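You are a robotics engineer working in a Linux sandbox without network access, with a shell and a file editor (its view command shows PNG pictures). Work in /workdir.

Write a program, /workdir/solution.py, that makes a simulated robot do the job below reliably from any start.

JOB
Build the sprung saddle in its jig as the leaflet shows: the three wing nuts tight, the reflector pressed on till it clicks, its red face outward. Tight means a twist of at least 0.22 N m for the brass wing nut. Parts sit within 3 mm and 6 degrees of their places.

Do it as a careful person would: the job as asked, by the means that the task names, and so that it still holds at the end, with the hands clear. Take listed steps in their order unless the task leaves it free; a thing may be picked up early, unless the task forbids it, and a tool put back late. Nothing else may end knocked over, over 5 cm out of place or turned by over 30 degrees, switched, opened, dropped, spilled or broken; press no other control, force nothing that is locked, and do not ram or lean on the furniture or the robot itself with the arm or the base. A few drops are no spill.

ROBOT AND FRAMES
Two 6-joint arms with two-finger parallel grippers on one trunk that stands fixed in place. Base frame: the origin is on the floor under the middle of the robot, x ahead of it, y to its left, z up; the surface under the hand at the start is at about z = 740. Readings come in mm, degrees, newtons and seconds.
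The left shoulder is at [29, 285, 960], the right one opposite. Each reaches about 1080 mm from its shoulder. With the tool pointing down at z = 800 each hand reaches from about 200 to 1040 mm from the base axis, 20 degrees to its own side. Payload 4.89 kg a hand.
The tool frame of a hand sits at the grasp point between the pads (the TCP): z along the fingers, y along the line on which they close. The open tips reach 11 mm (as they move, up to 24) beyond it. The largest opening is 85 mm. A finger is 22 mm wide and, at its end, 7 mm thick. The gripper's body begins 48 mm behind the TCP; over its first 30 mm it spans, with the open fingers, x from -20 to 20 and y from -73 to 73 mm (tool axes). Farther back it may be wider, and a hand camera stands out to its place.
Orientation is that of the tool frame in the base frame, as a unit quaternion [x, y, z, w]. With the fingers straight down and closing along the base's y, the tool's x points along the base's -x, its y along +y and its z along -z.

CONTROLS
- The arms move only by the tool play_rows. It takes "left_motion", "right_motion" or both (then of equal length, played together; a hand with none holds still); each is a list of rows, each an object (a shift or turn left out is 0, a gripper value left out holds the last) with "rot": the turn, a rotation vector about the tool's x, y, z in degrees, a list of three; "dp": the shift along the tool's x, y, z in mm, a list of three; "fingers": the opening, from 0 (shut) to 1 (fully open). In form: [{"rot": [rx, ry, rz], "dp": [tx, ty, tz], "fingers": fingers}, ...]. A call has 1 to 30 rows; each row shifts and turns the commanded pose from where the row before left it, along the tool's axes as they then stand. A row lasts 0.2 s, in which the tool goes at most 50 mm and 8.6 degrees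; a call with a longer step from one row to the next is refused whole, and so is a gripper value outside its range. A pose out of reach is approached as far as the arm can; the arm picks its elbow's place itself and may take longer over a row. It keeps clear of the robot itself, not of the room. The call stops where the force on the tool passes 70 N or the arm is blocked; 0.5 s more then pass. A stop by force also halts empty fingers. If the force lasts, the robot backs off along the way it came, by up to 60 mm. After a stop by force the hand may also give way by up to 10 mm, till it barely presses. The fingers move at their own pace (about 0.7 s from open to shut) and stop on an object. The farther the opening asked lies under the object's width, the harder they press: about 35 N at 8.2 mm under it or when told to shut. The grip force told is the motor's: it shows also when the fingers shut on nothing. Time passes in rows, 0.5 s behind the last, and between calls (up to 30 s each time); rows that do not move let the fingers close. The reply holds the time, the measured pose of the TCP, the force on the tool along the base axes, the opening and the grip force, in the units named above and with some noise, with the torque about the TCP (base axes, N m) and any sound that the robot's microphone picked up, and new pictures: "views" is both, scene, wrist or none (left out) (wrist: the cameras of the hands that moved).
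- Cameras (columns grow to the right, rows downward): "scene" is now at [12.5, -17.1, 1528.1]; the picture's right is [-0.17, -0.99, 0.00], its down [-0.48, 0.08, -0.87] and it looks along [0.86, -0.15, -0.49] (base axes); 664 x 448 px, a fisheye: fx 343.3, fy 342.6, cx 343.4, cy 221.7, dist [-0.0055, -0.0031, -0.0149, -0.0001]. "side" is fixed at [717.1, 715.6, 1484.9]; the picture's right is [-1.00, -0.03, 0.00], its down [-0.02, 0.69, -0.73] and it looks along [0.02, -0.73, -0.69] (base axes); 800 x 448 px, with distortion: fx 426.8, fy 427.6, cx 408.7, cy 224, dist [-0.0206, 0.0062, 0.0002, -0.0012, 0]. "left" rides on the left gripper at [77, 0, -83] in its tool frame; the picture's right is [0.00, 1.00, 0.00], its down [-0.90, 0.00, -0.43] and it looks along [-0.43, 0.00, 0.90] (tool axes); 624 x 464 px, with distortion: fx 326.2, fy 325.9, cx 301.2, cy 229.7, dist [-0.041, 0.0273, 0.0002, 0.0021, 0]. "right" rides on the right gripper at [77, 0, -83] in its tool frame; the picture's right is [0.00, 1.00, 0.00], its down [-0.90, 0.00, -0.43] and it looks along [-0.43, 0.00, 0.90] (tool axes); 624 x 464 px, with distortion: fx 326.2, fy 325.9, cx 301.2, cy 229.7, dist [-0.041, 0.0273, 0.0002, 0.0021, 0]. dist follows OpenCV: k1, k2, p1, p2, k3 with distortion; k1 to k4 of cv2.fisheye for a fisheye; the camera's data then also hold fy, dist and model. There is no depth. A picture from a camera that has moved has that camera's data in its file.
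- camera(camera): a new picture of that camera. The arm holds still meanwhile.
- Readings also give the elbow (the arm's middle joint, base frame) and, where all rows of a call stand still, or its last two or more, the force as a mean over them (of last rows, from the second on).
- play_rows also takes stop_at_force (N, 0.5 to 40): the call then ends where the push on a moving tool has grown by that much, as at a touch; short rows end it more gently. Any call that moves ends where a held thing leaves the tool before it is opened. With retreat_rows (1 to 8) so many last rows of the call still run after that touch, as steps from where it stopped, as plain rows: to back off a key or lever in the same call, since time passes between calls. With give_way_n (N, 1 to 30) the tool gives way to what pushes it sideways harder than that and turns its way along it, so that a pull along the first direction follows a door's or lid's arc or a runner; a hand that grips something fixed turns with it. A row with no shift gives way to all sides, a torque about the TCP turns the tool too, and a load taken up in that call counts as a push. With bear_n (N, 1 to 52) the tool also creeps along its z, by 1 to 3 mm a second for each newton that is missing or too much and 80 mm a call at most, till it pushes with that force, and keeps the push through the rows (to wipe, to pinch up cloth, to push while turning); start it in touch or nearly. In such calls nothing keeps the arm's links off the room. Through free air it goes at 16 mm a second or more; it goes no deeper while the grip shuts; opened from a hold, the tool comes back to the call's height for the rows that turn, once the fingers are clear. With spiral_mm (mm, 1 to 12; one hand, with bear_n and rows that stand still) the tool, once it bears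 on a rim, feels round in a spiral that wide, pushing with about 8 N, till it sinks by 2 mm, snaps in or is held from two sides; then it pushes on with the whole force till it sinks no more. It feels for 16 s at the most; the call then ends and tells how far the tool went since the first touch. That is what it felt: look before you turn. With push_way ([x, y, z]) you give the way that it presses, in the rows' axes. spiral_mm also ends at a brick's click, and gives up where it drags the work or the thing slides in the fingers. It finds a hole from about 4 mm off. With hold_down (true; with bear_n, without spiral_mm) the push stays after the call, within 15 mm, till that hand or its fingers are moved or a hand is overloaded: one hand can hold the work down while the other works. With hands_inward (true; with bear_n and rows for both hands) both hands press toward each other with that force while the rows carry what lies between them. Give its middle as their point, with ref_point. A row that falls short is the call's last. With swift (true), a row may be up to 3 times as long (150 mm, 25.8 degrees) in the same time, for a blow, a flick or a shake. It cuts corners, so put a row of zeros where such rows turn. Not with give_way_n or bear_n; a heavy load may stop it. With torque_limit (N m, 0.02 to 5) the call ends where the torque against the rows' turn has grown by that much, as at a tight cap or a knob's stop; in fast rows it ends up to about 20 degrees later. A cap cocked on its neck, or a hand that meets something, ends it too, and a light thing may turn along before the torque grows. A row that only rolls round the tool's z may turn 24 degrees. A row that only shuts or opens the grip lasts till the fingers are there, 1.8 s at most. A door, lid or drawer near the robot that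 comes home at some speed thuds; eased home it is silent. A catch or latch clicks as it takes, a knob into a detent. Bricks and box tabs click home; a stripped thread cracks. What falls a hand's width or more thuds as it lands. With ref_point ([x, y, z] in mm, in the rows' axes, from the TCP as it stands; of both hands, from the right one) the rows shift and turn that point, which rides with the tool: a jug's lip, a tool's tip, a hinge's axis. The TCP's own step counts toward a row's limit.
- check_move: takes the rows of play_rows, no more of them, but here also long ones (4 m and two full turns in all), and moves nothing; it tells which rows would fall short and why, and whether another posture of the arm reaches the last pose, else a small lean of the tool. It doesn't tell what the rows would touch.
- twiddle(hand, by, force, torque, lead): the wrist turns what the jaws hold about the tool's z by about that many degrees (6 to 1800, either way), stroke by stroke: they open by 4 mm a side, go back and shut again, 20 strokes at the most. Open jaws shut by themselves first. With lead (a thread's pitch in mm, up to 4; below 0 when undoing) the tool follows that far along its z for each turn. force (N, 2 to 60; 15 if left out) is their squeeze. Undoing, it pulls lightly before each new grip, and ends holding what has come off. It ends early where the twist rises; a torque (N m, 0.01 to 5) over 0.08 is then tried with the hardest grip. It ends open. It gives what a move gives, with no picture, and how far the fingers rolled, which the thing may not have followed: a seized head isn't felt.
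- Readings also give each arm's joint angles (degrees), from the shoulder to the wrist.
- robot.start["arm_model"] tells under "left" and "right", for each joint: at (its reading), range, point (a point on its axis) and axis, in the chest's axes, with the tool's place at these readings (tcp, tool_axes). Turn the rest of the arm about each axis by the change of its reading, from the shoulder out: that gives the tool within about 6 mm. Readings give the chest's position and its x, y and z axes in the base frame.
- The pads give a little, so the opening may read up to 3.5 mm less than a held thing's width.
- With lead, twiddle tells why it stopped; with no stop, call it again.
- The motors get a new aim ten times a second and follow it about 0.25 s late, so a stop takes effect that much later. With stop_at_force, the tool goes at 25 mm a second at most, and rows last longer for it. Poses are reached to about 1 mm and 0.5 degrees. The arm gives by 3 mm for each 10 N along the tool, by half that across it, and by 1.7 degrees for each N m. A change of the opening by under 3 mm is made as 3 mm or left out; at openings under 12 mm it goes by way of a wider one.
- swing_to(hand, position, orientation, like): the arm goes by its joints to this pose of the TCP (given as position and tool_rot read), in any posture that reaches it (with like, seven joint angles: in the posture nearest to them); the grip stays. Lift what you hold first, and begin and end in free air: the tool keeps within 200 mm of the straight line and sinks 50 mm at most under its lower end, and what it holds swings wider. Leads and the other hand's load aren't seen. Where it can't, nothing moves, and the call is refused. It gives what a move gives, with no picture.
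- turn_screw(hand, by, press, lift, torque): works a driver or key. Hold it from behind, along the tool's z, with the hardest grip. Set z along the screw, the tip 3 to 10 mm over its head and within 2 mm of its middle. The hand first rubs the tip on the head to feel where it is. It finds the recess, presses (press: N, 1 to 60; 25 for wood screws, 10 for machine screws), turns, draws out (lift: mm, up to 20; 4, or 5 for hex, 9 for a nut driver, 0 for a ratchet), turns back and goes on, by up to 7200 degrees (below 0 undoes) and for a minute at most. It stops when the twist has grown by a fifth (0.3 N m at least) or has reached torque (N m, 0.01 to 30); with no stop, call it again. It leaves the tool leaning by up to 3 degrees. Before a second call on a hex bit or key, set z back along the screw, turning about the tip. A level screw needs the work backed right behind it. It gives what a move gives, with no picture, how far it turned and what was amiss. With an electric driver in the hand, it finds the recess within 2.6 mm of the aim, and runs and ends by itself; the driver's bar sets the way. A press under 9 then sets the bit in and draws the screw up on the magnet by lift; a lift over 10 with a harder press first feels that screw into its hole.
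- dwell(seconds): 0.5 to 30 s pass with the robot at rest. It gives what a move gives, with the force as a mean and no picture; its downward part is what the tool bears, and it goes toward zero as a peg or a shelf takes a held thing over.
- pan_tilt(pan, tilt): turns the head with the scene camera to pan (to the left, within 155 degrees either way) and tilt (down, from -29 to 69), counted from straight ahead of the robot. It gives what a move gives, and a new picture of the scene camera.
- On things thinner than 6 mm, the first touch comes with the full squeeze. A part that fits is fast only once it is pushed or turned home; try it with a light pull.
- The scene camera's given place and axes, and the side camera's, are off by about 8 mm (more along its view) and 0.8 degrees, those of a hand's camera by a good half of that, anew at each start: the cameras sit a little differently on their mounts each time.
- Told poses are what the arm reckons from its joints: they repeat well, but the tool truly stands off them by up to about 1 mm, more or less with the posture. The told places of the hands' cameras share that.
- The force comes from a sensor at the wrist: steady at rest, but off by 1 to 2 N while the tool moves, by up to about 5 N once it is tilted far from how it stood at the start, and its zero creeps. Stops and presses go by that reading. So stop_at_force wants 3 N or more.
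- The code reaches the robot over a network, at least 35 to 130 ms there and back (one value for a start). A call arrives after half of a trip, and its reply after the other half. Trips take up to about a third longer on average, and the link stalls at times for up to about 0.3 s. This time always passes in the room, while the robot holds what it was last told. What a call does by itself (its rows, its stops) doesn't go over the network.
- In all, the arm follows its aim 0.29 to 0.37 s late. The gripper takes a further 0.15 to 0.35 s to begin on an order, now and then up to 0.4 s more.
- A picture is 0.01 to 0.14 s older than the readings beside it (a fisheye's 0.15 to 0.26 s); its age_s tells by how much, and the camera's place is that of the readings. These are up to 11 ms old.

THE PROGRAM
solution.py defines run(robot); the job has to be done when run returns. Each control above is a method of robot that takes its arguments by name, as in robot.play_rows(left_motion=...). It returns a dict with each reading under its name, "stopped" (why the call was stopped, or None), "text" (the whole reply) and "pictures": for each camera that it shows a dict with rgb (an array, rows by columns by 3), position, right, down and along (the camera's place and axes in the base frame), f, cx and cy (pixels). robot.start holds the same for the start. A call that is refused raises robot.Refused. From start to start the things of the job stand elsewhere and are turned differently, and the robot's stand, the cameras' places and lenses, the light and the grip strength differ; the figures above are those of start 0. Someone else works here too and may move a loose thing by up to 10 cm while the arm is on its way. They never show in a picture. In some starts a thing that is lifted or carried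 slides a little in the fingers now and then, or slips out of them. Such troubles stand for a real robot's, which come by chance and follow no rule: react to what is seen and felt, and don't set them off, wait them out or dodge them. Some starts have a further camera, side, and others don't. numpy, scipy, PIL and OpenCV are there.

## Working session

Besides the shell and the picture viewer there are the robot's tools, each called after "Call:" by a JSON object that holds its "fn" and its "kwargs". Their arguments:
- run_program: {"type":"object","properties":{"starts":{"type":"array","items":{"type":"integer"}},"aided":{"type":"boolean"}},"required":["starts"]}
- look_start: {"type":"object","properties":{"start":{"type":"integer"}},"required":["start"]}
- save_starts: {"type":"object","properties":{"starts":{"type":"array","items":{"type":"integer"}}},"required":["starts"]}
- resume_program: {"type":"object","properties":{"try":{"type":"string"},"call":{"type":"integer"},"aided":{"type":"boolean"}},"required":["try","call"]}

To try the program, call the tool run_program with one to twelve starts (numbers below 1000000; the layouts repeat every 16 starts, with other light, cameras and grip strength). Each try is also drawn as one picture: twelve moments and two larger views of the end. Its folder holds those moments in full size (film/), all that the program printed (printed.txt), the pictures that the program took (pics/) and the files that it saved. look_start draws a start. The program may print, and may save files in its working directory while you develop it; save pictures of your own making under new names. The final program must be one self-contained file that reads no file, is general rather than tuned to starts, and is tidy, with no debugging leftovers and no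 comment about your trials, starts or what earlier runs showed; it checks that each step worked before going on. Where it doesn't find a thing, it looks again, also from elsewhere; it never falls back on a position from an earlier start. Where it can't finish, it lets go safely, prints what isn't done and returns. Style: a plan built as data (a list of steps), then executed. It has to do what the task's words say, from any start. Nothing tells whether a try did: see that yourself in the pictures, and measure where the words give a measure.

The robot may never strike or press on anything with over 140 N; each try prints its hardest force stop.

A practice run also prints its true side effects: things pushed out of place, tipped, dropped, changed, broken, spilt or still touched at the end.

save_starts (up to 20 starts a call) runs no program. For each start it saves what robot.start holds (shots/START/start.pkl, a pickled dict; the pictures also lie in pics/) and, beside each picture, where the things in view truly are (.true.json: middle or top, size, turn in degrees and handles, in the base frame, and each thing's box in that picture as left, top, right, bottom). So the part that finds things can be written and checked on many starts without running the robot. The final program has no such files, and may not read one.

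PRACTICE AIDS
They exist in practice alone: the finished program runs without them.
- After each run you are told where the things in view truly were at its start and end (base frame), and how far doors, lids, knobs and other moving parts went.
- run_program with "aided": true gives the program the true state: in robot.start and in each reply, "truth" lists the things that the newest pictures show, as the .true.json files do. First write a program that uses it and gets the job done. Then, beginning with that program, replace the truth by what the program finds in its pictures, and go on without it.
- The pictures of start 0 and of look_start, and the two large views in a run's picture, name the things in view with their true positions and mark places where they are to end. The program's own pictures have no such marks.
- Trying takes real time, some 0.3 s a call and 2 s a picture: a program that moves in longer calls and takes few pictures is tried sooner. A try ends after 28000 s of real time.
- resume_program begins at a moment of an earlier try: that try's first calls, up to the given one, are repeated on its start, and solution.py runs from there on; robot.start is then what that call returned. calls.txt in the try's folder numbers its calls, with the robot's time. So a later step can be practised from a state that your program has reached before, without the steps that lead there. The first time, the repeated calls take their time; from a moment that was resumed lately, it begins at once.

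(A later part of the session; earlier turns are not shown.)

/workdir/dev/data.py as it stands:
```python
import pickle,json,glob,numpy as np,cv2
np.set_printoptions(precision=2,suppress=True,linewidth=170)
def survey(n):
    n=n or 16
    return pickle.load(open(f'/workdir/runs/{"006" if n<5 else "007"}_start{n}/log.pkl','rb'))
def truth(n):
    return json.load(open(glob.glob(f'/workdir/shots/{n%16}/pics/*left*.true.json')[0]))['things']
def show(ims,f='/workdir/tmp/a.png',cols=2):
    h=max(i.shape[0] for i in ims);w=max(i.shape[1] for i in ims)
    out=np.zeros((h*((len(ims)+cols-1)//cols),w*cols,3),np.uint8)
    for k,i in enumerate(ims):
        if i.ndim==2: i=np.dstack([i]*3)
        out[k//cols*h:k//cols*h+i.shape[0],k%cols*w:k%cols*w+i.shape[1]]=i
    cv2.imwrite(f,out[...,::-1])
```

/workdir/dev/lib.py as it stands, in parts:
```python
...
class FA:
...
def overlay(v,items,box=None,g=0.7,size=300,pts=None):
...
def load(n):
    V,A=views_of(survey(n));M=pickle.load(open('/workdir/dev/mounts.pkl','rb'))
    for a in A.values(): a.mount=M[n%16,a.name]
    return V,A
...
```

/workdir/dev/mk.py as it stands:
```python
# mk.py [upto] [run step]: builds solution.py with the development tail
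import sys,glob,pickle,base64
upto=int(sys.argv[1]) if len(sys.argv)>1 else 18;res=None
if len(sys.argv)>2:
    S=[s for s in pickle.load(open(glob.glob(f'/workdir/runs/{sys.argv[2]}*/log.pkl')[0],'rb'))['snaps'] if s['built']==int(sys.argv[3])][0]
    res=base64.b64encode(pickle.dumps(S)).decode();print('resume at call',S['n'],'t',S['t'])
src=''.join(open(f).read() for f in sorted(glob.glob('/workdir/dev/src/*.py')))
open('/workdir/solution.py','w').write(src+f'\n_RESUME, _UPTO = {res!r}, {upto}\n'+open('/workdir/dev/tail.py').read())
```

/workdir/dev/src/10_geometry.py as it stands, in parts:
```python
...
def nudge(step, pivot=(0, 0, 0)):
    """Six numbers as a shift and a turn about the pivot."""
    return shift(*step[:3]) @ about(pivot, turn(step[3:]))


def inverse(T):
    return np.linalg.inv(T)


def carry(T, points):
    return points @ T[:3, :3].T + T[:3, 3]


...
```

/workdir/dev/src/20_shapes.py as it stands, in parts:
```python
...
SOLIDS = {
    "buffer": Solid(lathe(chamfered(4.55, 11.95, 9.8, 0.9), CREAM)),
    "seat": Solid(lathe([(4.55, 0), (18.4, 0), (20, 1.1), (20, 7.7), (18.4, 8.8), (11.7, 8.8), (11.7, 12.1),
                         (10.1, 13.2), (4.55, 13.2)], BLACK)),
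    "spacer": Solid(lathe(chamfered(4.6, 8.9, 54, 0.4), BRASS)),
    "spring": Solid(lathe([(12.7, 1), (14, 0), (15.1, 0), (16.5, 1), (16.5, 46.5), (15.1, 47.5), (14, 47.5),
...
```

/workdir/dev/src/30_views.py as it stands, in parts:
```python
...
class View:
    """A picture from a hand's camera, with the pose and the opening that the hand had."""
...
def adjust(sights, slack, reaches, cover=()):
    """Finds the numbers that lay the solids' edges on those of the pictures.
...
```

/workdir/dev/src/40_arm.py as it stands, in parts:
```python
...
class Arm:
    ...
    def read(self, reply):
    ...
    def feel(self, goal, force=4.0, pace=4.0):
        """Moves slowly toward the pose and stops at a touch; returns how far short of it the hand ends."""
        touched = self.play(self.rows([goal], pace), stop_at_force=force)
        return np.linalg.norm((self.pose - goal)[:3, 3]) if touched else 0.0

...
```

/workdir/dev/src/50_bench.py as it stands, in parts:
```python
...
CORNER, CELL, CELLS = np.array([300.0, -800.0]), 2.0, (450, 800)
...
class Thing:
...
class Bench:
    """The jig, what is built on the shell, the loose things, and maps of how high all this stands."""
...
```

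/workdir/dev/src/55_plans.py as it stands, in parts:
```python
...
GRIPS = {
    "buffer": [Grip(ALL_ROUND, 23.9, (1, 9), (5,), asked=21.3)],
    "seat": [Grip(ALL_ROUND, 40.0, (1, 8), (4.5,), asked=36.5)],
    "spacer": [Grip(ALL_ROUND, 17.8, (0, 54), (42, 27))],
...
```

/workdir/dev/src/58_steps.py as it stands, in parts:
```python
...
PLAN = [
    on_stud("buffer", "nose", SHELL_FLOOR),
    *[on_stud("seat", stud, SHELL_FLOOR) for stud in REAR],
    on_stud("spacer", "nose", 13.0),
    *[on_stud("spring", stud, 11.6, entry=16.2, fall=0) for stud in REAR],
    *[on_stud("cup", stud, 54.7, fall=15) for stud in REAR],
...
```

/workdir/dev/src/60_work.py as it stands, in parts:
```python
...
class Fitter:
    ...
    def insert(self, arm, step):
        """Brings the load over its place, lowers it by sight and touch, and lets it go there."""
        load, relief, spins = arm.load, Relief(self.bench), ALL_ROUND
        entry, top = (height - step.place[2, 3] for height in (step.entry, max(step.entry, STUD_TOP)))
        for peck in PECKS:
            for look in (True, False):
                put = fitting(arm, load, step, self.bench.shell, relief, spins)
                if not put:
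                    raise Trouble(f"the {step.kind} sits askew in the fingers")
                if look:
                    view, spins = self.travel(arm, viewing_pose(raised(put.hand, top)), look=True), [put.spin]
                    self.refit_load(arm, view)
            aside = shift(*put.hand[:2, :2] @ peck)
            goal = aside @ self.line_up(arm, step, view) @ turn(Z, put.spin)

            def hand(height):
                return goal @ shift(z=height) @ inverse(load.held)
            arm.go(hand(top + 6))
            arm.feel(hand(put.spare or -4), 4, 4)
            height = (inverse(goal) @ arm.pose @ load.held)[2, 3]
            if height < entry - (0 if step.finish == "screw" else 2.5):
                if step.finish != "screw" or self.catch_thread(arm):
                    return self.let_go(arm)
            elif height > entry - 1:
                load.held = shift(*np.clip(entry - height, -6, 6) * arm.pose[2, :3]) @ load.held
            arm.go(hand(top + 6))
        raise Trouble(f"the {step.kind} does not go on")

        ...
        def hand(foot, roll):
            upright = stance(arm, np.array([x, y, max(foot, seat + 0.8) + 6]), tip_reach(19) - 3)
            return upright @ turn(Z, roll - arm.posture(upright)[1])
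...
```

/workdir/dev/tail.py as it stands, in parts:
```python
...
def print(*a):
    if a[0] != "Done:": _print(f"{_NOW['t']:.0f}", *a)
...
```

```bash
cd /workdir; cat runs/016_start2/trace.txt | cut -c1-170; grep -v 'fit \(insp\|sight\)' runs/016_start7/trace.txt | cut -c1-150 | head -50
```

```text
   8.2 c4        fit calibrate v2 [ 0.03 -0.15  0.63  0.18 -0.3  -0.12] 0.75
  19.8 c8        fit calibrate v6 [ 1.04 -0.86  1.58  0.15  0.14  0.07] 0.69
  19.8 c8        fit calibrate v6 [ 0.02  0.01  0.16 -0.1   0.2  -0.02  0.34 -0.15  0.5  -0.04 -0.04 -0.04] 0.75
  19.8 c8        fit calibrate v6 [ 0.31 -0.13  0.54 -0.03 -0.04 -0.02] 0.77
  35.3 c15       fit calibrate v12 [-1.63 -0.54  2.27  0.24 -0.3  -0.48] 0.75
  46.9 c19       fit calibrate v16 [-0.53 -0.22 -0.39 -0.13 -0.01 -0.2 ] 0.52
  46.9 c19       fit calibrate v16 [-0.11 -0.05 -0.15 -0.   -0.56 -0.14 -0.64 -0.01 -1.98  0.08  0.03  0.05] 0.68
  46.9 c19       fit calibrate v16 [-0.61 -0.06 -1.9   0.06  0.03  0.05] 0.68
  54.2 c22    search {'buffer': 4, 'seat': 2, 'spacer': 1, 'spring': 2, 'cup': 2, 'frame': 1, 'nut': 3, 'post': 1, 'collar': 1, 'reflector': 1} left {} 
  54.2 c22  == buffer on the nose stud
  54.2 c22    choose left buffer [709.7 136.3 753.3] tilt 1 cost 14 direct True lean 1 yaw -15 open 42
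  84.2 c25       fit inspect v21 [-0.09  0.25  0.33 -0.45  0.47  0.56] 0.71
  84.2 c25       fit inspect v21 [ 0.35 -0.2   0.02 -0.    0.   -0.17] 0.64
  84.2 c25    inspect True buffer [709.9 136.4 752.7] tilt 0 [-0.1  0.4 -1.3]
  84.2 c25    grip left buffer [709.9 136.4 752.7] tilt 0 cost 5 direct ? lean 0 yaw -15 open 42
  89.7 c27      feel short 0.0 F [0.4 0.4 0.9] w 42.0 lean 0 at [709.7 136.6 773.9]
  91.3 c28     gripped 22.3 3.8 [0.5 0.5 1.1] [-0.24  0.22 -0.14]
  94.2 c29       fit refit_load v22 [-1.34 -0.04 -0.13 -0.   -1.37 -0.04] 0.59
  94.2 c29     held 22.3 4.3 [ 0.5 -0.2 -1.5]
  94.2 c29       fit refit_shell v22 [ 0.01  0.29  0.01 -0.01 -0.01 -0.09] 0.77
  99.8 c31      feel short 0.0 F [0.3 0.7 0.5] w 23.3 lean 1 at [829.9  40.9 796.3]
 105.1 c34       fit refit_shell v23 [ 0.09 -0.3  -0.26 -0.    0.    0.03] 0.69
 105.1 c34       fit sight v23 [ 0.07  0.45  0.25 -0.08 -0.34  0.02] 0.82
 105.1 c34    sight [ 0.09  0.44 -0.25]
 105.1 c34  == seat on the rear right stud
 105.1 c34    choose right seat [ 577.  -283.1  746.2] tilt 2 cost 21 direct True lean 2 yaw 0 open 58
 116.0 c37       fit inspect v25 [ 0.87 -0.38  0.66 -2.51  1.35 -0.95] 0.72
 116.0 c37       fit inspect v25 [ 0.53  0.16  0.06 -0.    0.   -0.12] 0.61
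 116.0 c37    inspect True seat [ 578.4 -283.3  745.5] tilt 0 [ 0.4  0.7 -0.5]
 116.0 c37    grip right seat [ 578.4 -283.3  745.5] tilt 0 cost 6 direct ? lean 0 yaw 0 open 58
 121.8 c39      feel short 0.0 F [-0.1  0.4 -0.3] w 58.1 lean 0 at [ 579.1 -283.3  762.8]
 123.4 c40     gripped 38.9 4.6 [ 0.1  0.6 -0.4] [ 0.63  0.02 -0.16]
 127.0 c41       fit refit_load v26 [-0.73  0.1   0.49 -0.07 -0.14  0.08] 0.51
 127.0 c41     held 38.9 4.2 [ 1.3 -0.5 -1.8]
 127.0 c41       fit refit_shell v26 [ 0.18  0.37  0.36 -0.01  0.01 -0.08] 0.73
 132.7 c43      feel short 0.0 F [-0.2  0.6 -0.2] w 40.1 lean 0 at [ 874.8 -108.1  796.6]
 137.1 c46       fit refit_shell v27 [-0.07 -0.48 -0.29  0.    0.05 -0.07] 0.72
 137.1 c46       fit sight v27 [-0.26  0.09 -0.02 -0.08 -0.03  0.06] 0.75
 137.1 c46    sight [-0.26  0.08 -1.02]
 137.1 c46  == seat on the rear left stud
 137.1 c46    choose right seat [ 772.4 -492.7  744.8] tilt 1 cost 18 direct True lean 1 yaw -60 open 58
 143.8 c48       fit inspect v29 [ 0.54  0.11  1.6   0.15 -0.38  0.58] 0.66
 143.8 c48       fit inspect v29 [ 0.11 -0.4   0.05  0.    0.    0.08] 0.59
 143.8 c48    inspect True seat [ 773.  -492.9  745.5] tilt 0 [ 0.   0.1 -0.5]
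 143.8 c48    grip right seat [ 773.  -492.9  745.5] tilt 0 cost 8 direct ? lean 0 yaw -60 open 58
 149.5 c50      feel short 0.0 F [0.1 0.9 0.1] w 58.3 lean 0 at [ 773.1 -492.8  763. ]
 151.1 c51     gripped 37.7 3.7 [ 0.4  0.5 -0.1] [ 0.09  0.19 -0.16]
 155.2 c52       fit refit_load v30 [-0.67 -0.05  0.36  0.07  0.07 -0.02] 0.55
 155.2 c52     held 37.7 2.8 [ 0.6  0.3 -1.6]
 155.2 c52       fit refit_shell v30 [-0.33  0.36  0.34 -0.01 -0.01  0.03] 0.73
 160.9 c54      feel short 0.0 F [ 0.3  0.  -0.4] w 38.9 lean 0 at [ 784.9 -108.3  797.6]
 165.2 c57       fit refit_shell v31 [-0.23 -0.23 -0.53  0.01  0.02 -0.03] 0.67
 165.2 c57       fit sight v31 [ 0.29 -0.3  -0.06 -0.05  0.22 -0.57] 0.8
 165.2 c57    sight [ 0.27 -0.31 -0.56]
 165.2 c57  == spacer on the nose stud
 165.2 c57    choose left spacer [801.9 346.3 775.3] tilt 0 cost 10 direct True lean 0 yaw -0 open 36
 173.8 c60       fit inspect v33 [-0.27  0.4   0.9   0.06 -0.14  1.15] 0.83
 173.8 c60       fit inspect v33 [ 0.34 -0.1   0.04  0.    0.01 -1.09] 0.73
 173.8 c60    inspect True spacer [801.9 346.6 774.9] tilt 0 [-0.1  0.6 -1.1]
 173.8 c60    grip left spacer [801.9 346.6 774.9] tilt 0 cost 0 direct ? lean 0 yaw -0 open 36
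 179.3 c62      feel short 0.0 F [-0.1  1.   0.5] w 36.0 lean 0 at [802.  346.5 806.4]
 180.7 c63     gripped 18.0 31.7 [-0.1  0.9  0.8] [-0.04 -0.08  0.18]
 184.2 c64       fit refit_load v34 [-0.31 -0.06 -0.1   0.08 -0.05 -0.03] 0.72
 184.2 c64     held 18.0 32.0 [ 0.9  0.4 -0.9]
 184.2 c64       fit refit_shell v34 [ 0.07  0.35  0.27 -0.   -0.01  0.06] 0.7
 190.1 c66      feel short 0.0 F [ 0.5  0.6 -0.4] w 18.0 lean 0 at [830.7  41.  824.9]
 194.9 c69       fit refit_shell v35 [ 0.12  0.05 -0.13  0.   -0.    0.04] 0.73
 194.9 c69       fit sight v35 [ 0.34  0.25 -0.08 -0.19 -0.56  0.15] 0.79
 194.9 c69    sight [ 0.61  0.16 -0.08]
   8.1 c4        fit calibrate v2 [-0.56  0.24  1.08  0.37 -0.27  0.22] 0.75
  19.3 c8        fit calibrate v6 [ 2.07 -0.18  2.66  0.11  0.38 -0.06] 0.55
  19.3 c8        fit calibrate v6 [ 0.05  0.02  0.21 -0.01  0.43  0.11  0.95  0.13  0.68 -0.02 -0.08  0.08] 0.73
  19.3 c8        fit calibrate v6 [ 0.9   0.17  0.81 -0.01 -0.08  0.06] 0.74
  34.4 c15       fit calibrate v12 [0.31 0.13 0.38 0.34 0.11 0.49] 0.73
  45.7 c19       fit calibrate v16 [-1.55 -0.03  0.87 -0.05  0.07 -0.23] 0.65
  45.7 c19       fit calibrate v16 [ 0.    0.01 -0.05  0.1  -0.06  0.13 -0.21  0.26 -0.14  0.05  0.03  0.17] 0.68
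  45.7 c19       fit calibrate v16 [-0.18  0.22 -0.18  0.03  0.02  0.16] 0.69
  52.7 c22    search {'buffer': 4, 'seat': 2, 'spacer': 1, 'spring': 2, 'cup': 2, 'frame': 1, 'nut': 3, 'post': 1, 'collar': 1, 'reflector': 1} left {
  52.7 c22  == buffer on the nose stud
  52.7 c22    choose left buffer [743.4 183.  753.8] tilt 2 cost 13 direct True lean 2 yaw 0 open 42
  78.6 c25    inspect True buffer [743.8 182.8 753.2] tilt 0 [-0.2 -0.2 -0.8]
  78.6 c25    grip left buffer [743.8 182.8 753.2] tilt 0 cost 5 direct ? lean 0 yaw -0 open 42
  83.8 c27      feel short 0.0 F [ 0.4 -0.1  0. ] w 41.6 lean 0 at [744.  183.  774.5]
  85.1 c28     gripped 23.2 3.7 [ 0.2 -0.2  0.5] [0.19 0.19 0.08]
  87.8 c29       fit refit_load v22 [-0.64  0.04  0.17 -0.01 -0.64 -0.01] 0.53
  87.8 c29     held 23.2 4.2 [ 0.9 -0.3 -1.1]
  87.8 c29       fit refit_shell v22 [-0.11 -0.12 -0.25  0.01 -0.03  0.01] 0.75
  93.5 c31      feel short 0.0 F [ 0.2 -0.3  0.2] w 24.0 lean 1 at [828.7  90.  797. ]
  98.5 c34       fit refit_shell v23 [ 0.03  0.16 -0.14  0.    0.    0.18] 0.71
  98.5 c34    sight [-0.16 -0.15 -0.89]
  98.5 c34  == seat on the rear right stud
  98.5 c34    choose right seat [ 696.4 -195.2  756.2] tilt 1 cost 22 direct True lean 9 yaw 15 open 58
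 111.5 c37    inspect True seat [ 697.3 -195.5  754.9] tilt 0 [ 0.3  0.5 -0.1]
 111.5 c37    grip right seat [ 697.3 -195.5  754.9] tilt 0 cost 14 direct ? lean 10 yaw -0 open 58
 117.9 c39      feel short 0.0 F [ 0.5  0.1 -0.7] w 58.4 lean 10 at [ 698.4 -196.   774.3]
 119.2 c40     gripped 38.4 6.0 [ 0.6  0.  -0.4] [-0.16 -0.52  0.41]
 122.2 c41       fit refit_load v26 [-0.58 -0.38  0.27  0.06 -0.15 -0.18] 0.49
 122.2 c41     held 38.4 5.6 [ 1.5 -0.1 -0.8]
 122.2 c41       fit refit_shell v26 [-0.12  0.61  0.6   0.02 -0.    0.05] 0.66
 127.6 c43      feel short 0.0 F [ 0.3  0.  -0.3] w 39.6 lean 10 at [875.5 -57.8 797.1]
 131.2 c46       fit refit_shell v27 [-0.4  -0.69  0.37 -0.01 -0.02 -0.31] 0.74
 131.2 c46    sight [ 0.13  0.32 -0.43]
 131.2 c46  == seat on the rear left stud
 131.2 c46    choose right seat [ 583.8 -254.   746.4] tilt 4 cost 19 direct True lean 4 yaw 45 open 58
 138.3 c48    inspect True seat [ 584.7 -253.7  745.9] tilt 0 [-0.3  1.3 -0.1]
 138.3 c48    grip right seat [ 584.7 -253.7  745.9] tilt 0 cost 6 direct ? lean 0 yaw 0 open 58
 144.7 c50      feel short 0.0 F [ 0.9 -0.1  0.6] w 58.4 lean 0 at [ 585.2 -254.1  763. ]
 146.2 c51     gripped 38.4 5.4 [0.8 0.3 1.3] [ 0.56 -0.14 -0.02]
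 149.5 c52       fit refit_load v30 [-1.35 -0.24  0.19  0.05 -0.31  0.  ] 0.47
 149.5 c52     held 38.4 5.9 [ 1.8  0.5 -1.5]
 149.5 c52       fit refit_shell v30 [ 0.06  0.35 -0.09 -0.01 -0.    0.05] 0.71
 152.0 c54     STOP stopped in row 5 (right hand): the force on the tool changed by as much as was asked; the commanded pose now lies on the row's lin
 152.0 c54      feel short 64.78 F [ 1.  -0.5 -0.4] w 39.6 lean 1 at [784.2 -58.3 862.2]
 155.8 c57       fit refit_shell v31 [-0.41 -0.49 -0.5   0.01  0.02 -0.06] 0.66
 155.8 c57    sight [ 0.07 -0.29 -0.83]
 155.8 c57  == spacer on the nose stud
 155.8 c57    choose left spacer [799.4 355.1 775.8] tilt 0 cost 7 direct True lean 0 yaw 0 open 36
 164.1 c60    inspect True spacer [800.1 354.9 775.3] tilt 0 [ 0.1 -0.1 -0.7]
 164.1 c60    grip left spacer [800.1 354.9 775.3] tilt 0 cost 0 direct ? lean 0 yaw -0 open 36
```

```bash
cd /workdir; cat >> dev/lib.py <<'E'
class Run:
    def __init__(s,name):
        s.dir=glob.glob(f'/workdir/runs/{name}*')[0];s.L=pickle.load(open(s.dir+'/log.pkl','rb'));s.views=s.L['views']
        s.files=sorted((f for f in glob.glob(s.dir+'/pics/*.png') if ('left' in f or 'right' in f)),key=lambda f:int(f.split('/')[-1].split('_')[0]))[-len(s.views):]
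    def __getitem__(s,k):
        l=s.views[k];a=FA(l['arm']);a.pose=l['pose'];a.width=l['width'];a.mount=l['mount'];assert l['arm'] in s.files[k]
        v=View(a,{**l['pic'],'rgb':cv2.imread(s.files[k])[...,::-1].copy()});v.l=l;v.k=k;return v
    def bench(s,k):
        import zlib
        S=s.L['snaps'][0];G=globals();keep=G['fit'],G['from_above']
        G['fit'],G['from_above']=(lambda *a:(S['jig'],)),(lambda *a:np.zeros((*CELLS,9)))
        l=s.views[k];b=Bench(l['shell'],[]);G['fit'],G['from_above']=keep
        b.clutter=np.frombuffer(zlib.decompress(S['clutter']),np.uint16).reshape(CELLS).astype(float)
        b.zone&=b.clutter==0;b.fixtures=np.maximum(b.fixtures,np.float32(b.table+b.clutter))
        b.built=[(x.kind,x.place) for x in PLAN[:l['built']]];b.things=[Thing(*t) for t in l['things']];return b
def held_fit(v,slack=(2,1,.6,.5,2,2)):
    k,held=v.l['load'];S=SOLIDS[k];pl=lambda x:nudge(x,carry(held,S.middle))@held
    x,s=adjust([(v,S,lambda x:v.hand@pl(x))],slack,(7,5,3,2,1.5,1.5));return S,v.hand@pl(x),x,s
E
python - <<'E'
exec(open('/workdir/dev/lib.py').read())
ims=[]
for r in ('016_start2','016_start7'):
    R=Run(r)
    for k in (22,26,30):
        v=R[k];S,P,x,s=held_fit(v);print(x,s);ims.append(overlay(v,[(S,P)],size=480,g=0.5))
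show(ims,cols=3)
E
```

```text
[-1.34 -0.04 -0.13 -0.   -1.37 -0.04] 0.5876103497886503
[-0.73  0.1   0.49 -0.07 -0.14  0.08] 0.5108520653706793
[-0.67 -0.05  0.36  0.07  0.07 -0.02] 0.5544777260754415
[-0.64  0.04  0.17 -0.01 -0.64 -0.01] 0.5338180482893873
[-0.58 -0.38  0.27  0.06 -0.15 -0.18] 0.4864639529561672
[-1.35 -0.24  0.19  0.05 -0.31  0.  ] 0.4719014224594714
```

View /workdir/tmp/a.png

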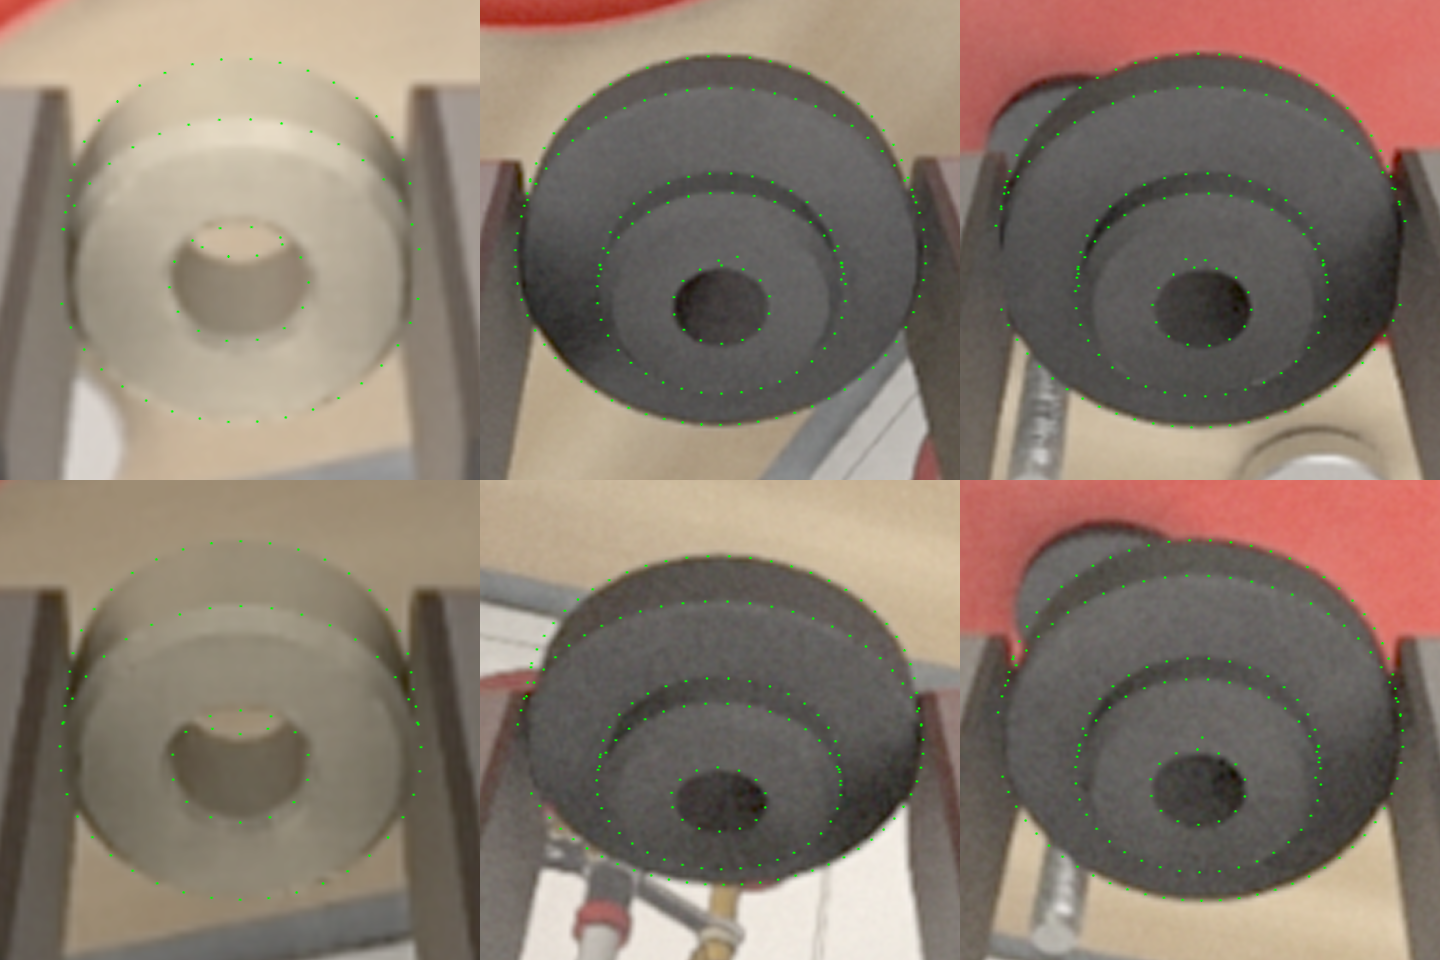

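```bash
cd /workdir; cat > dev/ed.py <<'E'
import glob
def sub(a,b,f=None):
    fs=[x for x in sorted(glob.glob('/workdir/dev/src/*.py'))+['/workdir/dev/tail.py'] if a in open(x).read() and (not f or f in x)]
    assert len(fs)==1 and open(fs[0]).read().count(a)==1,(fs,a)
    s=open(fs[0]).read();open(fs[0],'w').write(s.replace(a,b))
E
python - <<'E'
exec(open('/workdir/dev/ed.py').read())
sub('''            arm.feel(hand(put.spare or -4), 4, 4)
            height = (inverse(goal) @ arm.pose @ load.held)[2, 3]
''','''            for _ in range(4):
                arm.feel(hand(put.spare or -4), 4, 4)
                height = (inverse(goal) @ arm.pose @ load.held)[2, 3]
                if not put.spare + 10 < height < entry - 2.5:
                    break
''')
sub('asked=21.3','asked=21.0');sub('asked=36.5','asked=36.2')
E
python dev/mk.py
```

```text
(no output)
```

Call:
{"fn": "run_program", "kwargs": {"starts": [2,7,12,0], "aided": true}}

```text
start 2: the program ran to its end; ended at 1049 s after 426 calls; force stops 1, the hardest at 70 N; side effects: none; picture: runs/017_start2/film.png
truly, at the start (base frame, mm): rubber spring seat middle [578.0, -284.0, 746.0], turned 91.0 degrees; coil spring middle [855.0, -243.0, 773.0], turned 23.0 degrees; spring cup middle [954.0, -31.0, 755.0], turned -29.0 degrees; rubber spring seat middle [773.0, -493.0, 746.0], turned -105.0 degrees; coil spring middle [792.0, -430.0, 773.0], turned 179.0 degrees; spring cup middle [806.0, -312.0, 755.0], turned -177.0 degrees; cream rubber buffer middle [710.0, 136.0, 754.0], turned -55.0 degrees; cream rubber buffer middle [629.0, 303.0, 745.0], turned 125.0 degrees; cream rubber buffer middle [760.0, 161.0, 754.0], turned -172.0 degrees; cream rubber buffer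 middle [780.0, 204.0, 754.0], turned -169.0 degrees; brass nose spacer middle [802.0, 346.0, 776.0], turned -86.0 degrees; black saddle frame middle [902.0, 229.0, 766.0], turned -90.0 degrees; seat post middle [735.0, 305.0, 801.0], turned -90.0 degrees; red post collar middle [625.0, 162.0, 747.0], turned -32.0 degrees; brass wing nut middle [718.0, -389.0, 760.0], turned 33.0 degrees; brass wing nut middle [884.0, -404.0, 760.0], turned 106.0 degrees
truly, at the end (base frame, mm): rubber spring seat middle [877.0, -89.0, 766.0], turned 105.0 degrees; coil spring middle [785.0, -90.0, 787.0], turned 36.0 degrees; spring cup middle [785.0, -91.0, 813.0], turned -31.0 degrees; rubber spring seat middle [788.0, -88.0, 761.0], turned -32.0 degrees; coil spring middle [875.0, -90.0, 792.0], turned 118.0 degrees; spring cup middle [874.0, -92.0, 818.0], turned 122.0 degrees; cream rubber buffer middle [835.0, 60.0, 770.0], turned -50.0 degrees; cream rubber buffer middle [784.0, -92.0, 828.0], turned 89.0 degrees; cream rubber buffer middle [831.0, 55.0, 838.0], turned 162.0 degrees; cream rubber buffer middle [874.0, -92.0, 833.0], turned 157.0 degrees; brass nose spacer middle [834.0, 57.0, 802.0], turned -99.0 degrees; black saddle frame middle [829.0, -38.0, 841.0], turned -91.0 degrees; seat post middle [734.0, 305.0, 801.0], turned -90.0 degrees; red post collar middle [625.0, 162.0, 747.0], turned -32.0 degrees; brass wing nut middle [718.0, -389.0, 760.0], turned 33.0 degrees; brass wing nut middle [884.0, -404.0, 760.0], turned 106.0 degrees
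125 Trouble: the seat sits askew in the fingers
519 Trouble: the nut sits askew in the fingers
594 Trouble: the nut does not go on
788 Trouble: the nut does not go on
870 Trouble: the nut does not go on
944 Trouble: the left hand was stopped: stopped in row 1 (left hand): the force on the tool passed its limit at 70 N (the readings are from after the stop); the commanded pose is now the measured one
1026 Trouble: the nut does not go on
1045 Stopped (6 attempts failed). Not done: nut on the nose stud; nut on the rear left stud; nut on the rear right stud; post in the socket; collar on the socket; reflector on the tab
end 1049.3 built 12 pictures 147 cpu 904

start 7: the simulator could not run this start; take another

start 12: the program did not end by itself; ended at 516 s after 220 calls; force stops 0; side effects: none; picture: runs/017_start12/film.png
truly, at the start (base frame, mm): rubber spring seat middle [755.0, -362.0, 746.0], turned -5.0 degrees; coil spring middle [877.0, -100.0, 773.0], turned 96.0 degrees; spring cup middle [947.0, -75.0, 755.0], turned -161.0 degrees; rubber spring seat middle [652.0, -133.0, 746.0], turned 61.0 degrees; coil spring middle [948.0, -162.0, 773.0], turned 73.0 degrees; spring cup middle [871.0, -262.0, 755.0], turned -8.0 degrees; cream rubber buffer middle [708.0, 290.0, 754.0], turned 139.0 degrees; cream rubber buffer middle [555.0, 343.0, 745.0], turned -62.0 degrees; cream rubber buffer middle [787.0, 324.0, 754.0], turned -44.0 degrees; cream rubber buffer middle [694.0, 246.0, 754.0], turned -72.0 degrees; brass nose spacer middle [780.0, 457.0, 776.0], turned -78.0 degrees; black saddle frame middle [900.0, 432.0, 766.0], turned -89.0 degrees; seat post middle [735.0, 455.0, 801.0], turned -90.0 degrees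; red post collar middle [698.0, 400.0, 756.0], turned -14.0 degrees; brass wing nut middle [694.0, -276.0, 760.0], turned -131.0 degrees; brass wing nut middle [797.0, -218.0, 760.0], turned -107.0 degrees
truly, at the end (base frame, mm): rubber spring seat middle [784.0, 42.0, 758.0], turned 87.0 degrees; coil spring middle [784.0, 42.0, 784.0], turned 94.0 degrees; spring cup middle [874.0, 42.0, 810.0], turned -159.0 degrees; rubber spring seat middle [874.0, 42.0, 758.0], turned 60.0 degrees; coil spring middle [874.0, 42.0, 784.0], turned 74.0 degrees; spring cup middle [784.0, 42.0, 810.0], turned 22.0 degrees; cream rubber buffer middle [708.0, 290.0, 754.0], turned 142.0 degrees; cream rubber buffer middle [555.0, 343.0, 745.0], turned -62.0 degrees; cream rubber buffer middle [829.0, 190.0, 757.0], turned -41.0 degrees; cream rubber buffer middle [829.0, 190.0, 825.0], turned -105.0 degrees; brass nose spacer middle [829.0, 190.0, 789.0], turned -69.0 degrees; black saddle frame middle [830.0, 97.0, 833.0], turned -90.0 degrees; seat post middle [735.0, 455.0, 801.0], turned -90.0 degrees; red post collar middle [698.0, 400.0, 756.0], turned -13.0 degrees; brass wing nut middle [694.0, -276.0, 760.0], turned -131.0 degrees; brass wing nut middle [797.0, -218.0, 760.0], turned -107.0 degrees
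202 Trouble: the spring left the right hand
374 Trouble: the buffer left the left hand
399 Trouble: the buffer left the left hand
454 Trouble: the left hand was stopped: stopped in row 1 (left hand): the held thing left the tool; the commanded pose is now the measured one
483 Trouble: the left hand was stopped: stopped in row 1 (left hand): the held thing left the tool; the commanded pose is now the measured one

start 0: the program did not end by itself; ended at 346 s after 116 calls; force stops 0; side effects: none; picture: runs/017_start0/film.png
truly, at the start (base frame, mm): rubber spring seat middle [684.0, -394.0, 755.0], turned 118.0 degrees; coil spring middle [961.0, 39.0, 773.0], turned -87.0 degrees; spring cup middle [900.0, -181.0, 755.0], turned -42.0 degrees; rubber spring seat middle [715.0, -268.0, 755.0], turned 57.0 degrees; coil spring middle [905.0, -445.0, 756.0], turned -6.0 degrees; spring cup middle [884.0, -330.0, 755.0], turned 50.0 degrees; cream rubber buffer middle [713.0, 183.0, 754.0], turned -124.0 degrees; cream rubber buffer middle [587.0, 199.0, 745.0], turned 24.0 degrees; cream rubber buffer middle [766.0, 204.0, 754.0], turned 77.0 degrees; cream rubber buffer middle [779.0, 263.0, 754.0], turned -100.0 degrees; brass nose spacer middle [791.0, 398.0, 776.0], turned -102.0 degrees; black saddle frame middle [977.0, 299.0, 766.0], turned -179.0 degrees; seat post middle [735.0, 355.0, 801.0], turned -90.0 degrees; red post collar middle [601.0, 276.0, 747.0], turned 140.0 degrees; brass wing nut middle [681.0, -209.0, 760.0], turned -21.0 degrees; brass wing nut middle [795.0, -278.0, 760.0], turned -126.0 degrees
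truly, at the end (base frame, mm): rubber spring seat middle [684.0, -394.0, 755.0], turned 118.0 degrees; coil spring middle [961.0, 39.0, 773.0], turned -87.0 degrees; spring cup middle [900.0, -181.0, 755.0], turned -42.0 degrees; rubber spring seat middle [715.0, -268.0, 755.0], turned 57.0 degrees; coil spring middle [905.0, -445.0, 756.0], turned -6.0 degrees; spring cup middle [884.0, -330.0, 755.0], turned 50.0 degrees; cream rubber buffer middle [713.0, 183.0, 754.0], turned -124.0 degrees; cream rubber buffer middle [587.0, 199.0, 745.0], turned 24.0 degrees; cream rubber buffer middle [766.0, 204.0, 754.0], turned 77.0 degrees; cream rubber buffer middle [779.0, 263.0, 754.0], turned -100.0 degrees; brass nose spacer middle [791.0, 398.0, 776.0], turned -102.0 degrees; black saddle frame middle [977.0, 299.0, 766.0], turned -179.0 degrees; seat post middle [735.0, 355.0, 801.0], turned -90.0 degrees; red post collar middle [601.0, 276.0, 747.0], turned 140.0 degrees; brass wing nut middle [681.0, -209.0, 760.0], turned -21.0 degrees; brass wing nut middle [795.0, -278.0, 760.0], turned -126.0 degrees
187 Trouble: no grip on a buffer was found
318 Trouble: no grip on a buffer was found
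```

```bash
cd /workdir; ls runs/017*/ ; free -m; grep -v 'fit \(insp\|refit_shell\|calib\)' runs/017_start2/trace.txt | cut -c1-150 | sed -n '1,215p' | grep -v 'choose\|fit sight' | awk 'NR<30 || NR>75'
```

```text
runs/017_start0/:
calls.txt
film
film.png
pics
printed.txt
solution.py

runs/017_start12/:
calls.txt
film
film.png
pics
printed.txt
solution.py

runs/017_start2/:
calls.txt
film
film.png
log.pkl
pics
printed.txt
solution.py
trace.txt

runs/017_start7/:
pics
printed.txt
solution.py
               total        used        free      shared  buff/cache   available
Mem:            3984         352        3658          13         193        3632
Swap:              0           0           0
  53.7 c22    search {'buffer': 4, 'seat': 2, 'spacer': 1, 'spring': 2, 'cup': 2, 'frame': 1, 'nut': 3, 'post': 1, 'collar': 1, 'reflector': 1} left {
  53.7 c22  == buffer on the nose stud
  77.8 c25    inspect True buffer [709.9 136.3 752.9] tilt 0 [-0.1  0.3 -1.1]
  77.8 c25    grip left buffer [709.9 136.3 752.9] tilt 0 cost 5 direct ? lean 0 yaw -15 open 42
  83.2 c27      feel short 0.0 F [-0.1 -0.1  1.2] w 42.0 lean 0 at [710.1 135.3 774. ]
  84.6 c28     gripped 22.3 3.4 [-0.1  0.2  0.6] [ 0.25 -1.01 -0.19]
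  87.4 c29       fit refit_load v22 [-0.85  0.03  0.01  0.04 -0.7  -0.04] 0.55
  87.4 c29     held 22.3 3.2 [ 1.7  0.6 -1.9]
  93.1 c31      feel short 0.0 F [-0.1  0.1  1. ] w 22.8 lean 1 at [829.5  40.7 797.3]
  98.3 c34    sight [-0.01  0.24 -0.62]
  98.3 c34  == seat on the rear right stud
 108.7 c37    inspect True seat [ 578.5 -283.   745.7] tilt 0 [ 0.5  1.  -0.3]
 108.7 c37    grip right seat [ 578.5 -283.   745.7] tilt 0 cost 6 direct ? lean 0 yaw 0 open 58
 114.4 c39      feel short 0.0 F [-0.2  0.1  0.2] w 58.1 lean 0 at [ 578.3 -282.1  762.9]
 116.0 c40     gripped 38.4 6.0 [-0.6  0.1  0.5] [-0.24  0.91 -0.14]
 119.7 c41       fit refit_load v26 [-0.29 -0.11  0.55  0.06  0.05 -0.03] 0.48
 119.7 c41     held 38.4 6.4 [ 1.1  0.5 -1.2]
 122.3 c43     STOP stopped in row 4 (right hand): the force on the tool changed by as much as was asked; the commanded pose now lies on the row's lin
 122.3 c43      feel short 65.98 F [ 0.2 -0.1 -0.5] w 39.6 lean 0 at [ 874.8 -107.5  862.4]
 125.2 c45       fit refit_load v27 [ 0.35  0.07 -0.65  0.05 -0.89 -0.  ] 0.67
 125.2 c45     held 40.1 10.2 [ 0.5 -0.1 -1.1]
 125.2 c45    TROUBLE the seat sits askew in the fingers
 127.4 c46      feel short 0.0 F [ 0.5  1.  -0.4] w 40.1 lean 0 at [898.7 -99.9 915.5]
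 127.4 c46    set_down
 130.7 c47       fit refit_load v28 [ 0.11  0.04 -0.19  0.01  0.17  0.11] 0.64
 130.7 c47     held 40.1 11.4 [ 0.3 -0.  -0.6]
 135.2 c49     STOP stopped in row 14 (right hand): the force on the tool changed by as much as was asked; the commanded pose now lies on the row's li
 135.2 c49      feel short 5.11 F [0.1 0.2 0.4] w 40.1 lean 0 at [579.  -23.2 762.8]
 144.1 c53    sight None
 283.8 c108     feel short 3.04 F [0.8 0.7 0. ] w 33.6 lean 4 at [ 785.8 -107.9  808. ]
 288.2 c111   sight [ 0.04 -0.32 -2.16]
 288.2 c111 == cup on the rear right stud
 293.2 c113   inspect True cup [ 806.1 -311.4  754.2] tilt 0 [ 0.1  0.6 -0.8]
 293.2 c113   grip right cup [ 806.1 -311.4  754.2] tilt 0 cost 4 direct ? lean 0 yaw -0 open 56
 298.0 c115     feel short 0.0 F [ 0.2  0.5 -0.7] w 55.9 lean 0 at [ 806.5 -311.3  771.9]
 300.3 c116    gripped 37.7 30.8 [ 0.3  0.5 -0.7] [ 0.26  0.15 -0.59]
 303.9 c117      fit refit_load v53 [-0.42 -0.04 -0.36 -0.07 -0.62  0.08] 0.67
 303.9 c117    held 37.7 31.8 [ 0.2 -0.8 -0.7]
 307.8 c119     feel short 0.0 F [ 0.4  0.  -0.4] w 37.7 lean 1 at [ 875.  -107.   831.4]
 312.2 c122   sight [-0.18  0.1  -0.27]
 312.2 c122 == cup on the rear left stud
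 347.1 c124   inspect True cup [954.8 -30.3 754.2] tilt 0 [ 0.8  0.7 -0.8]
 347.1 c124   grip right cup [954.8 -30.3 754.2] tilt 0 cost 13 direct ? lean 20 yaw 15 open 56
 351.8 c126     feel short 0.0 F [-1.4 -1.4  0.2] w 56.4 lean 20 at [949.4 -32.4 774.3]
 354.3 c127    gripped 36.7 31.7 [-1.5 -1.3  0.3] [-0.51 -0.74 -0.57]
 357.1 c128      fit refit_load v57 [-0.21  0.   -0.17  0.19 -1.23 -0.97] 0.62
 357.1 c128    held 36.7 31.5 [ 0.8  0.4 -0.6]
 360.9 c130     feel short 0.0 F [ 1.  -1.1  0.8] w 36.7 lean 19 at [ 779.6 -108.9  832.3]
 365.8 c133   sight [ 0.11 -0.14  0.88]
 365.8 c133 == frame on the studs
 374.5 c136   inspect True frame [902.4 229.2 765.1] tilt 0 [ 0.4  0.2 -0.9]
 374.5 c136   grip left frame [902.4 229.2 765.1] tilt 0 cost 4 direct ? lean 10 yaw -15 open 47
 380.0 c138     feel short 0.0 F [0.5 0.3 0.6] w 47.3 lean 10 at [900.  237.2 784.3]
 381.6 c139    gripped 28.3 31.9 [-0.2  0.   1.1] [0.14 0.38 0.68]
 385.0 c140      fit refit_load v61 [ 0.26  0.09 -0.83  0.19  0.49  0.11] 0.66
 385.0 c140    held 28.3 31.7 [ 0.6  0.7 -0.3]
 388.8 c142    STOP stopped in row 9 (left hand): the force on the tool changed by as much as was asked; the commanded pose now lies on the row's line
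 388.8 c142     feel short 4.02 F [ 0.3  0.4 -1.1] w 28.3 lean 10 at [827.5 -45.3 851. ]
 393.6 c145   sight [ 0.3  -0.61 -0.27]
 393.6 c145 == buffer on the nose stud
 398.6 c147   inspect True buffer [760.  161.5 752.9] tilt 0 [ 0.   0.5 -1.1]
 398.6 c147   grip left buffer [760.  161.5 752.9] tilt 0 cost 6 direct ? lean 0 yaw 15 open 42
 403.5 c149     feel short 0.0 F [0.7 0.5 1.2] w 42.5 lean 0 at [759.8 161.5 773.2]
 405.7 c150    gripped 22.8 3.9 [0.5 0.5 1.1] [-0.14  0.   -0.88]
 408.6 c151      fit refit_load v65 [-0.76  0.04  0.22 -0.01 -0.62 -0.01] 0.58
 408.6 c151    held 22.3 6.2 [ 0.9 -0.1 -1.6]
 411.8 c153     feel short 0.0 F [0.9 0.2 1.3] w 23.3 lean 1 at [828.6  41.  844.3]
 416.4 c156   sight [-0.04 -0.01  0.02]
 416.4 c156 == buffer on the rear left stud
 422.8 c158   inspect True buffer [629.  302.5 743.9] tilt 0 [-0.  -0.5 -1.1]
 422.8 c158   grip left buffer [629.  302.5 743.9] tilt 0 cost 11 direct ? lean 10 yaw -0 open 42
 428.2 c160     feel short 0.0 F [0.2 0.3 1.1] w 42.5 lean 10 at [625.3 302.8 766.1]
 429.6 c161    gripped 23.3 4.8 [0.2 0.2 1.1] [-0.96  0.25 -0.02]
 433.6 c162      fit refit_load v69 [-0.85 -0.03  0.3   0.02 -0.62 -0.08] 0.71
 433.6 c162    held 23.3 5.1 [ 0.9 -0.3 -2.2]
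 437.3 c164    STOP stopped in row 8 (left hand): the force on the tool changed by as much as was asked; the commanded pose now lies on the row's line
 437.3 c164     feel short 3.39 F [1.1 0.3 1.7] w 24.0 lean 9 at [ 781.6 -105.4  845.5]
 441.6 c167   sight [0.09 0.38 0.1 ]
 441.6 c167 == buffer on the rear right stud
 454.2 c170   inspect True buffer [780.2 204.5 752.9] tilt 0 [ 0.2  0.5 -1.1]
 454.2 c170   grip right buffer [780.2 204.5 752.9] tilt 0 cost 19 direct ? lean 10 yaw 45 open 42
 459.2 c172     feel short 0.0 F [ 0.1 -0.2  0.2] w 41.5 lean 10 at [778.  202.9 775.6]
 460.6 c173    gripped 22.3 4.5 [-0.1 -0.1  0.3] [-0.25  0.46 -0.07]
 464.4 c174      fit refit_load v73 [-1.27 -0.05  0.18 -0.06 -0.47  0.18] 0.67
 464.4 c174    held 22.3 5.0 [ 1.4  0.9 -1.7]
 467.3 c176    STOP stopped in row 6 (right hand): the force on the tool changed by as much as was asked; the commanded pose now lies on the row's lin
 467.3 c176     feel short 17.92 F [-0.2 -0.8 -0.7] w 22.8 lean 9 at [ 872.2 -108.1  860.4]
 468.5 c177    STOP stopped in row 3 (right hand): the force on the tool changed by as much as was asked; the commanded pose now lies on the row's lin
 468.5 c177     feel short 16.51 F [ 0.3 -0.1 -0.2] w 22.8 lean 9 at [ 872.  -108.1  859. ]
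 470.0 c178    STOP stopped in row 4 (right hand): the force on the tool changed by as much as was asked; the commanded pose now lies on the row's lin
 470.0 c178     feel short 11.32 F [ 0.7 -0.1 -0.6] w 22.8 lean 9 at [ 872.1 -108.2  853.8]
 474.4 c181   sight [ 0.02 -0.17 -0.47]
 474.4 c181 == nut on the nose stud
 479.1 c183   inspect True nut [ 941.6 -447.1  759. ] tilt 0 [ 57.6 -43.1  -1. ]
 479.1 c183   grip right nut [ 941.6 -447.1  759. ] tilt 0 cost 6 direct ? lean 10 yaw 2 open 37
 484.4 c185     feel short 0.0 F [-0.2  0.  -0.1] w 36.5 lean 10 at [ 938.7 -447.   775.9]
 485.8 c186    gripped 19.2 32.0 [-0.1 -0.3  0. ] [-0.06  0.27  0.41]
 490.0 c187      fit refit_load v77 [-0.66 -0.04  0.17 -0.15 -0.37  0.95] 0.59
 490.0 c187    held 19.2 31.8 [114.5 444.8 117.2]
 492.9 c189    STOP stopped in row 5 (right hand): the force on the tool changed by as much as was asked; the commanded pose now lies on the row's lin
 492.9 c189     feel short 11.61 F [ 0.5 -0.2  1.5] w 18.7 lean 10 at [828.7  37.4 864.6]
 496.5 c190     twist False [827.1  41.9 863.7] F [ 3.2 -1.   2.7] M [-0.04  0.15  0.01] w 18.7 j 58.6
 500.9 c191     feel short 0.0 F [ 4.5 -1.3 -3.4] w 18.7 lean 10 at [826.9  41.9 863.7]
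 513.8 c193      fit refit_load v78 [ 0.35  0.21  0.12 -0.04 -0.76  0.62] 0.46
 513.8 c193    held 18.7 31.7 [114.3 444.6 114.2]
 516.0 c195    STOP stopped in row 3 (right hand): the force on the tool changed by as much as was asked; the commanded pose now lies on the row's lin
 516.0 c195     feel short 19.78 F [ 0.1 -0.4 -1.4] w 18.7 lean 9 at [829.5  36.6 873. ]
 518.8 c197      fit refit_load v79 [-0.37 -0.11 -0.1  -0.04  0.2   0.07] 0.34
 518.8 c197      fit refit_load v79 [ 2.44 -0.08 -2.54  0.22 -0.38  0.43] 0.56
 518.8 c197    held 18.7 31.7 [115.2 443.  120.8]
 518.8 c197   TROUBLE the nut sits askew in the fingers
 521.1 c198     feel short 0.0 F [ 0.1 -0.1 -0.3] w 18.7 lean 9 at [833.   51.9 923. ]
 521.1 c198   set_down
 523.7 c199      fit refit_load v80 [ 0.19 -0.09 -0.27 -0.04  0.27 -1.08] 0.56
 523.7 c199    held 18.7 31.9 [-132.5  366.    25.2]
 528.3 c201    STOP stopped in row 14 (right hand): the force on the tool changed by as much as was asked; the commanded pose now lies on the row's li
 528.3 c201     feel short 4.53 F [1.2 0.4 0. ] w 18.7 lean 10 at [588.4 -20.4 767.3]
 536.1 c205   sight None
 546.0 c208   inspect True nut [585.1 -21.9 750. ] tilt 0 [ 0.1  0.1 -1. ]
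 546.0 c208   grip left nut [585.1 -21.9 750. ] tilt 0 cost 4 direct ? lean 0 yaw 29 open 37
 550.9 c210     feel short 0.0 F [1.1 0.3 1.3] w 37.2 lean 0 at [585.1 -22.1 765.7]
 552.3 c211    gripped 18.7 31.9 [0.8 0.4 1.2] [ 0.15 -0.31 -0.02]
 555.6 c212      fit refit_load v85 [-0.22 -0.11  0.1  -0.21 -0.02 -0.71] 0.65
 555.6 c212    held 18.7 31.7 [ 0.   0.9 -0.9]
 557.8 c214    STOP stopped in row 3 (left hand): the force on the tool changed by as much as was asked; the commanded pose now lies on the row's line
 557.8 c214     feel short 27.27 F [ 0.9 -0.1  1.5] w 18.7 lean 0 at [832.1  40.9 878.9]
 560.6 c216      fit refit_load v86 [ 0.55  0.02 -0.06  0.   -0.77 -0.13] 0.3
 560.6 c216      fit refit_load v86 [ 0.11  0.04  0.31 -0.2   1.91  0.07] 0.63
 560.6 c216    held 18.7 31.7 [ 0.1  0.9 -1.5]
 562.8 c218    STOP stopped in row 2 (left hand): the force on the tool changed by as much as was asked; the commanded pose now lies on the row's line
 562.8 c218     feel short 26.91 F [1.1 0.1 2.3] w 18.7 lean 2 at [835.5  41.  878.9]
 565.6 c220      fit refit_load v87 [ 0.3  -0.06 -0.12 -0.01 -0.44 -0.23] 0.29
 565.6 c220      fit refit_load v87 [-0.11 -0.04 -0.04 -0.19  1.5  -0.2 ] 0.64
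 565.6 c220    held 18.7 31.2 [ 0.3  0.3 -1.8]
 567.9 c222    STOP stopped in row 3 (left hand): the force on the tool changed by as much as was asked; the commanded pose now lies on the row's line
 567.9 c222     feel short 27.0 F [0.3 0.1 1.2] w 18.7 lean 1 at [834.5  42.6 879. ]
 570.7 c224      fit refit_load v88 [-0.16 -0.1  -0.09  0.05  0.27 -0.09] 0.26
 570.7 c224      fit refit_load v88 [-0.34 -0.04  0.39 -0.11  0.39 -0.09] 0.67
```

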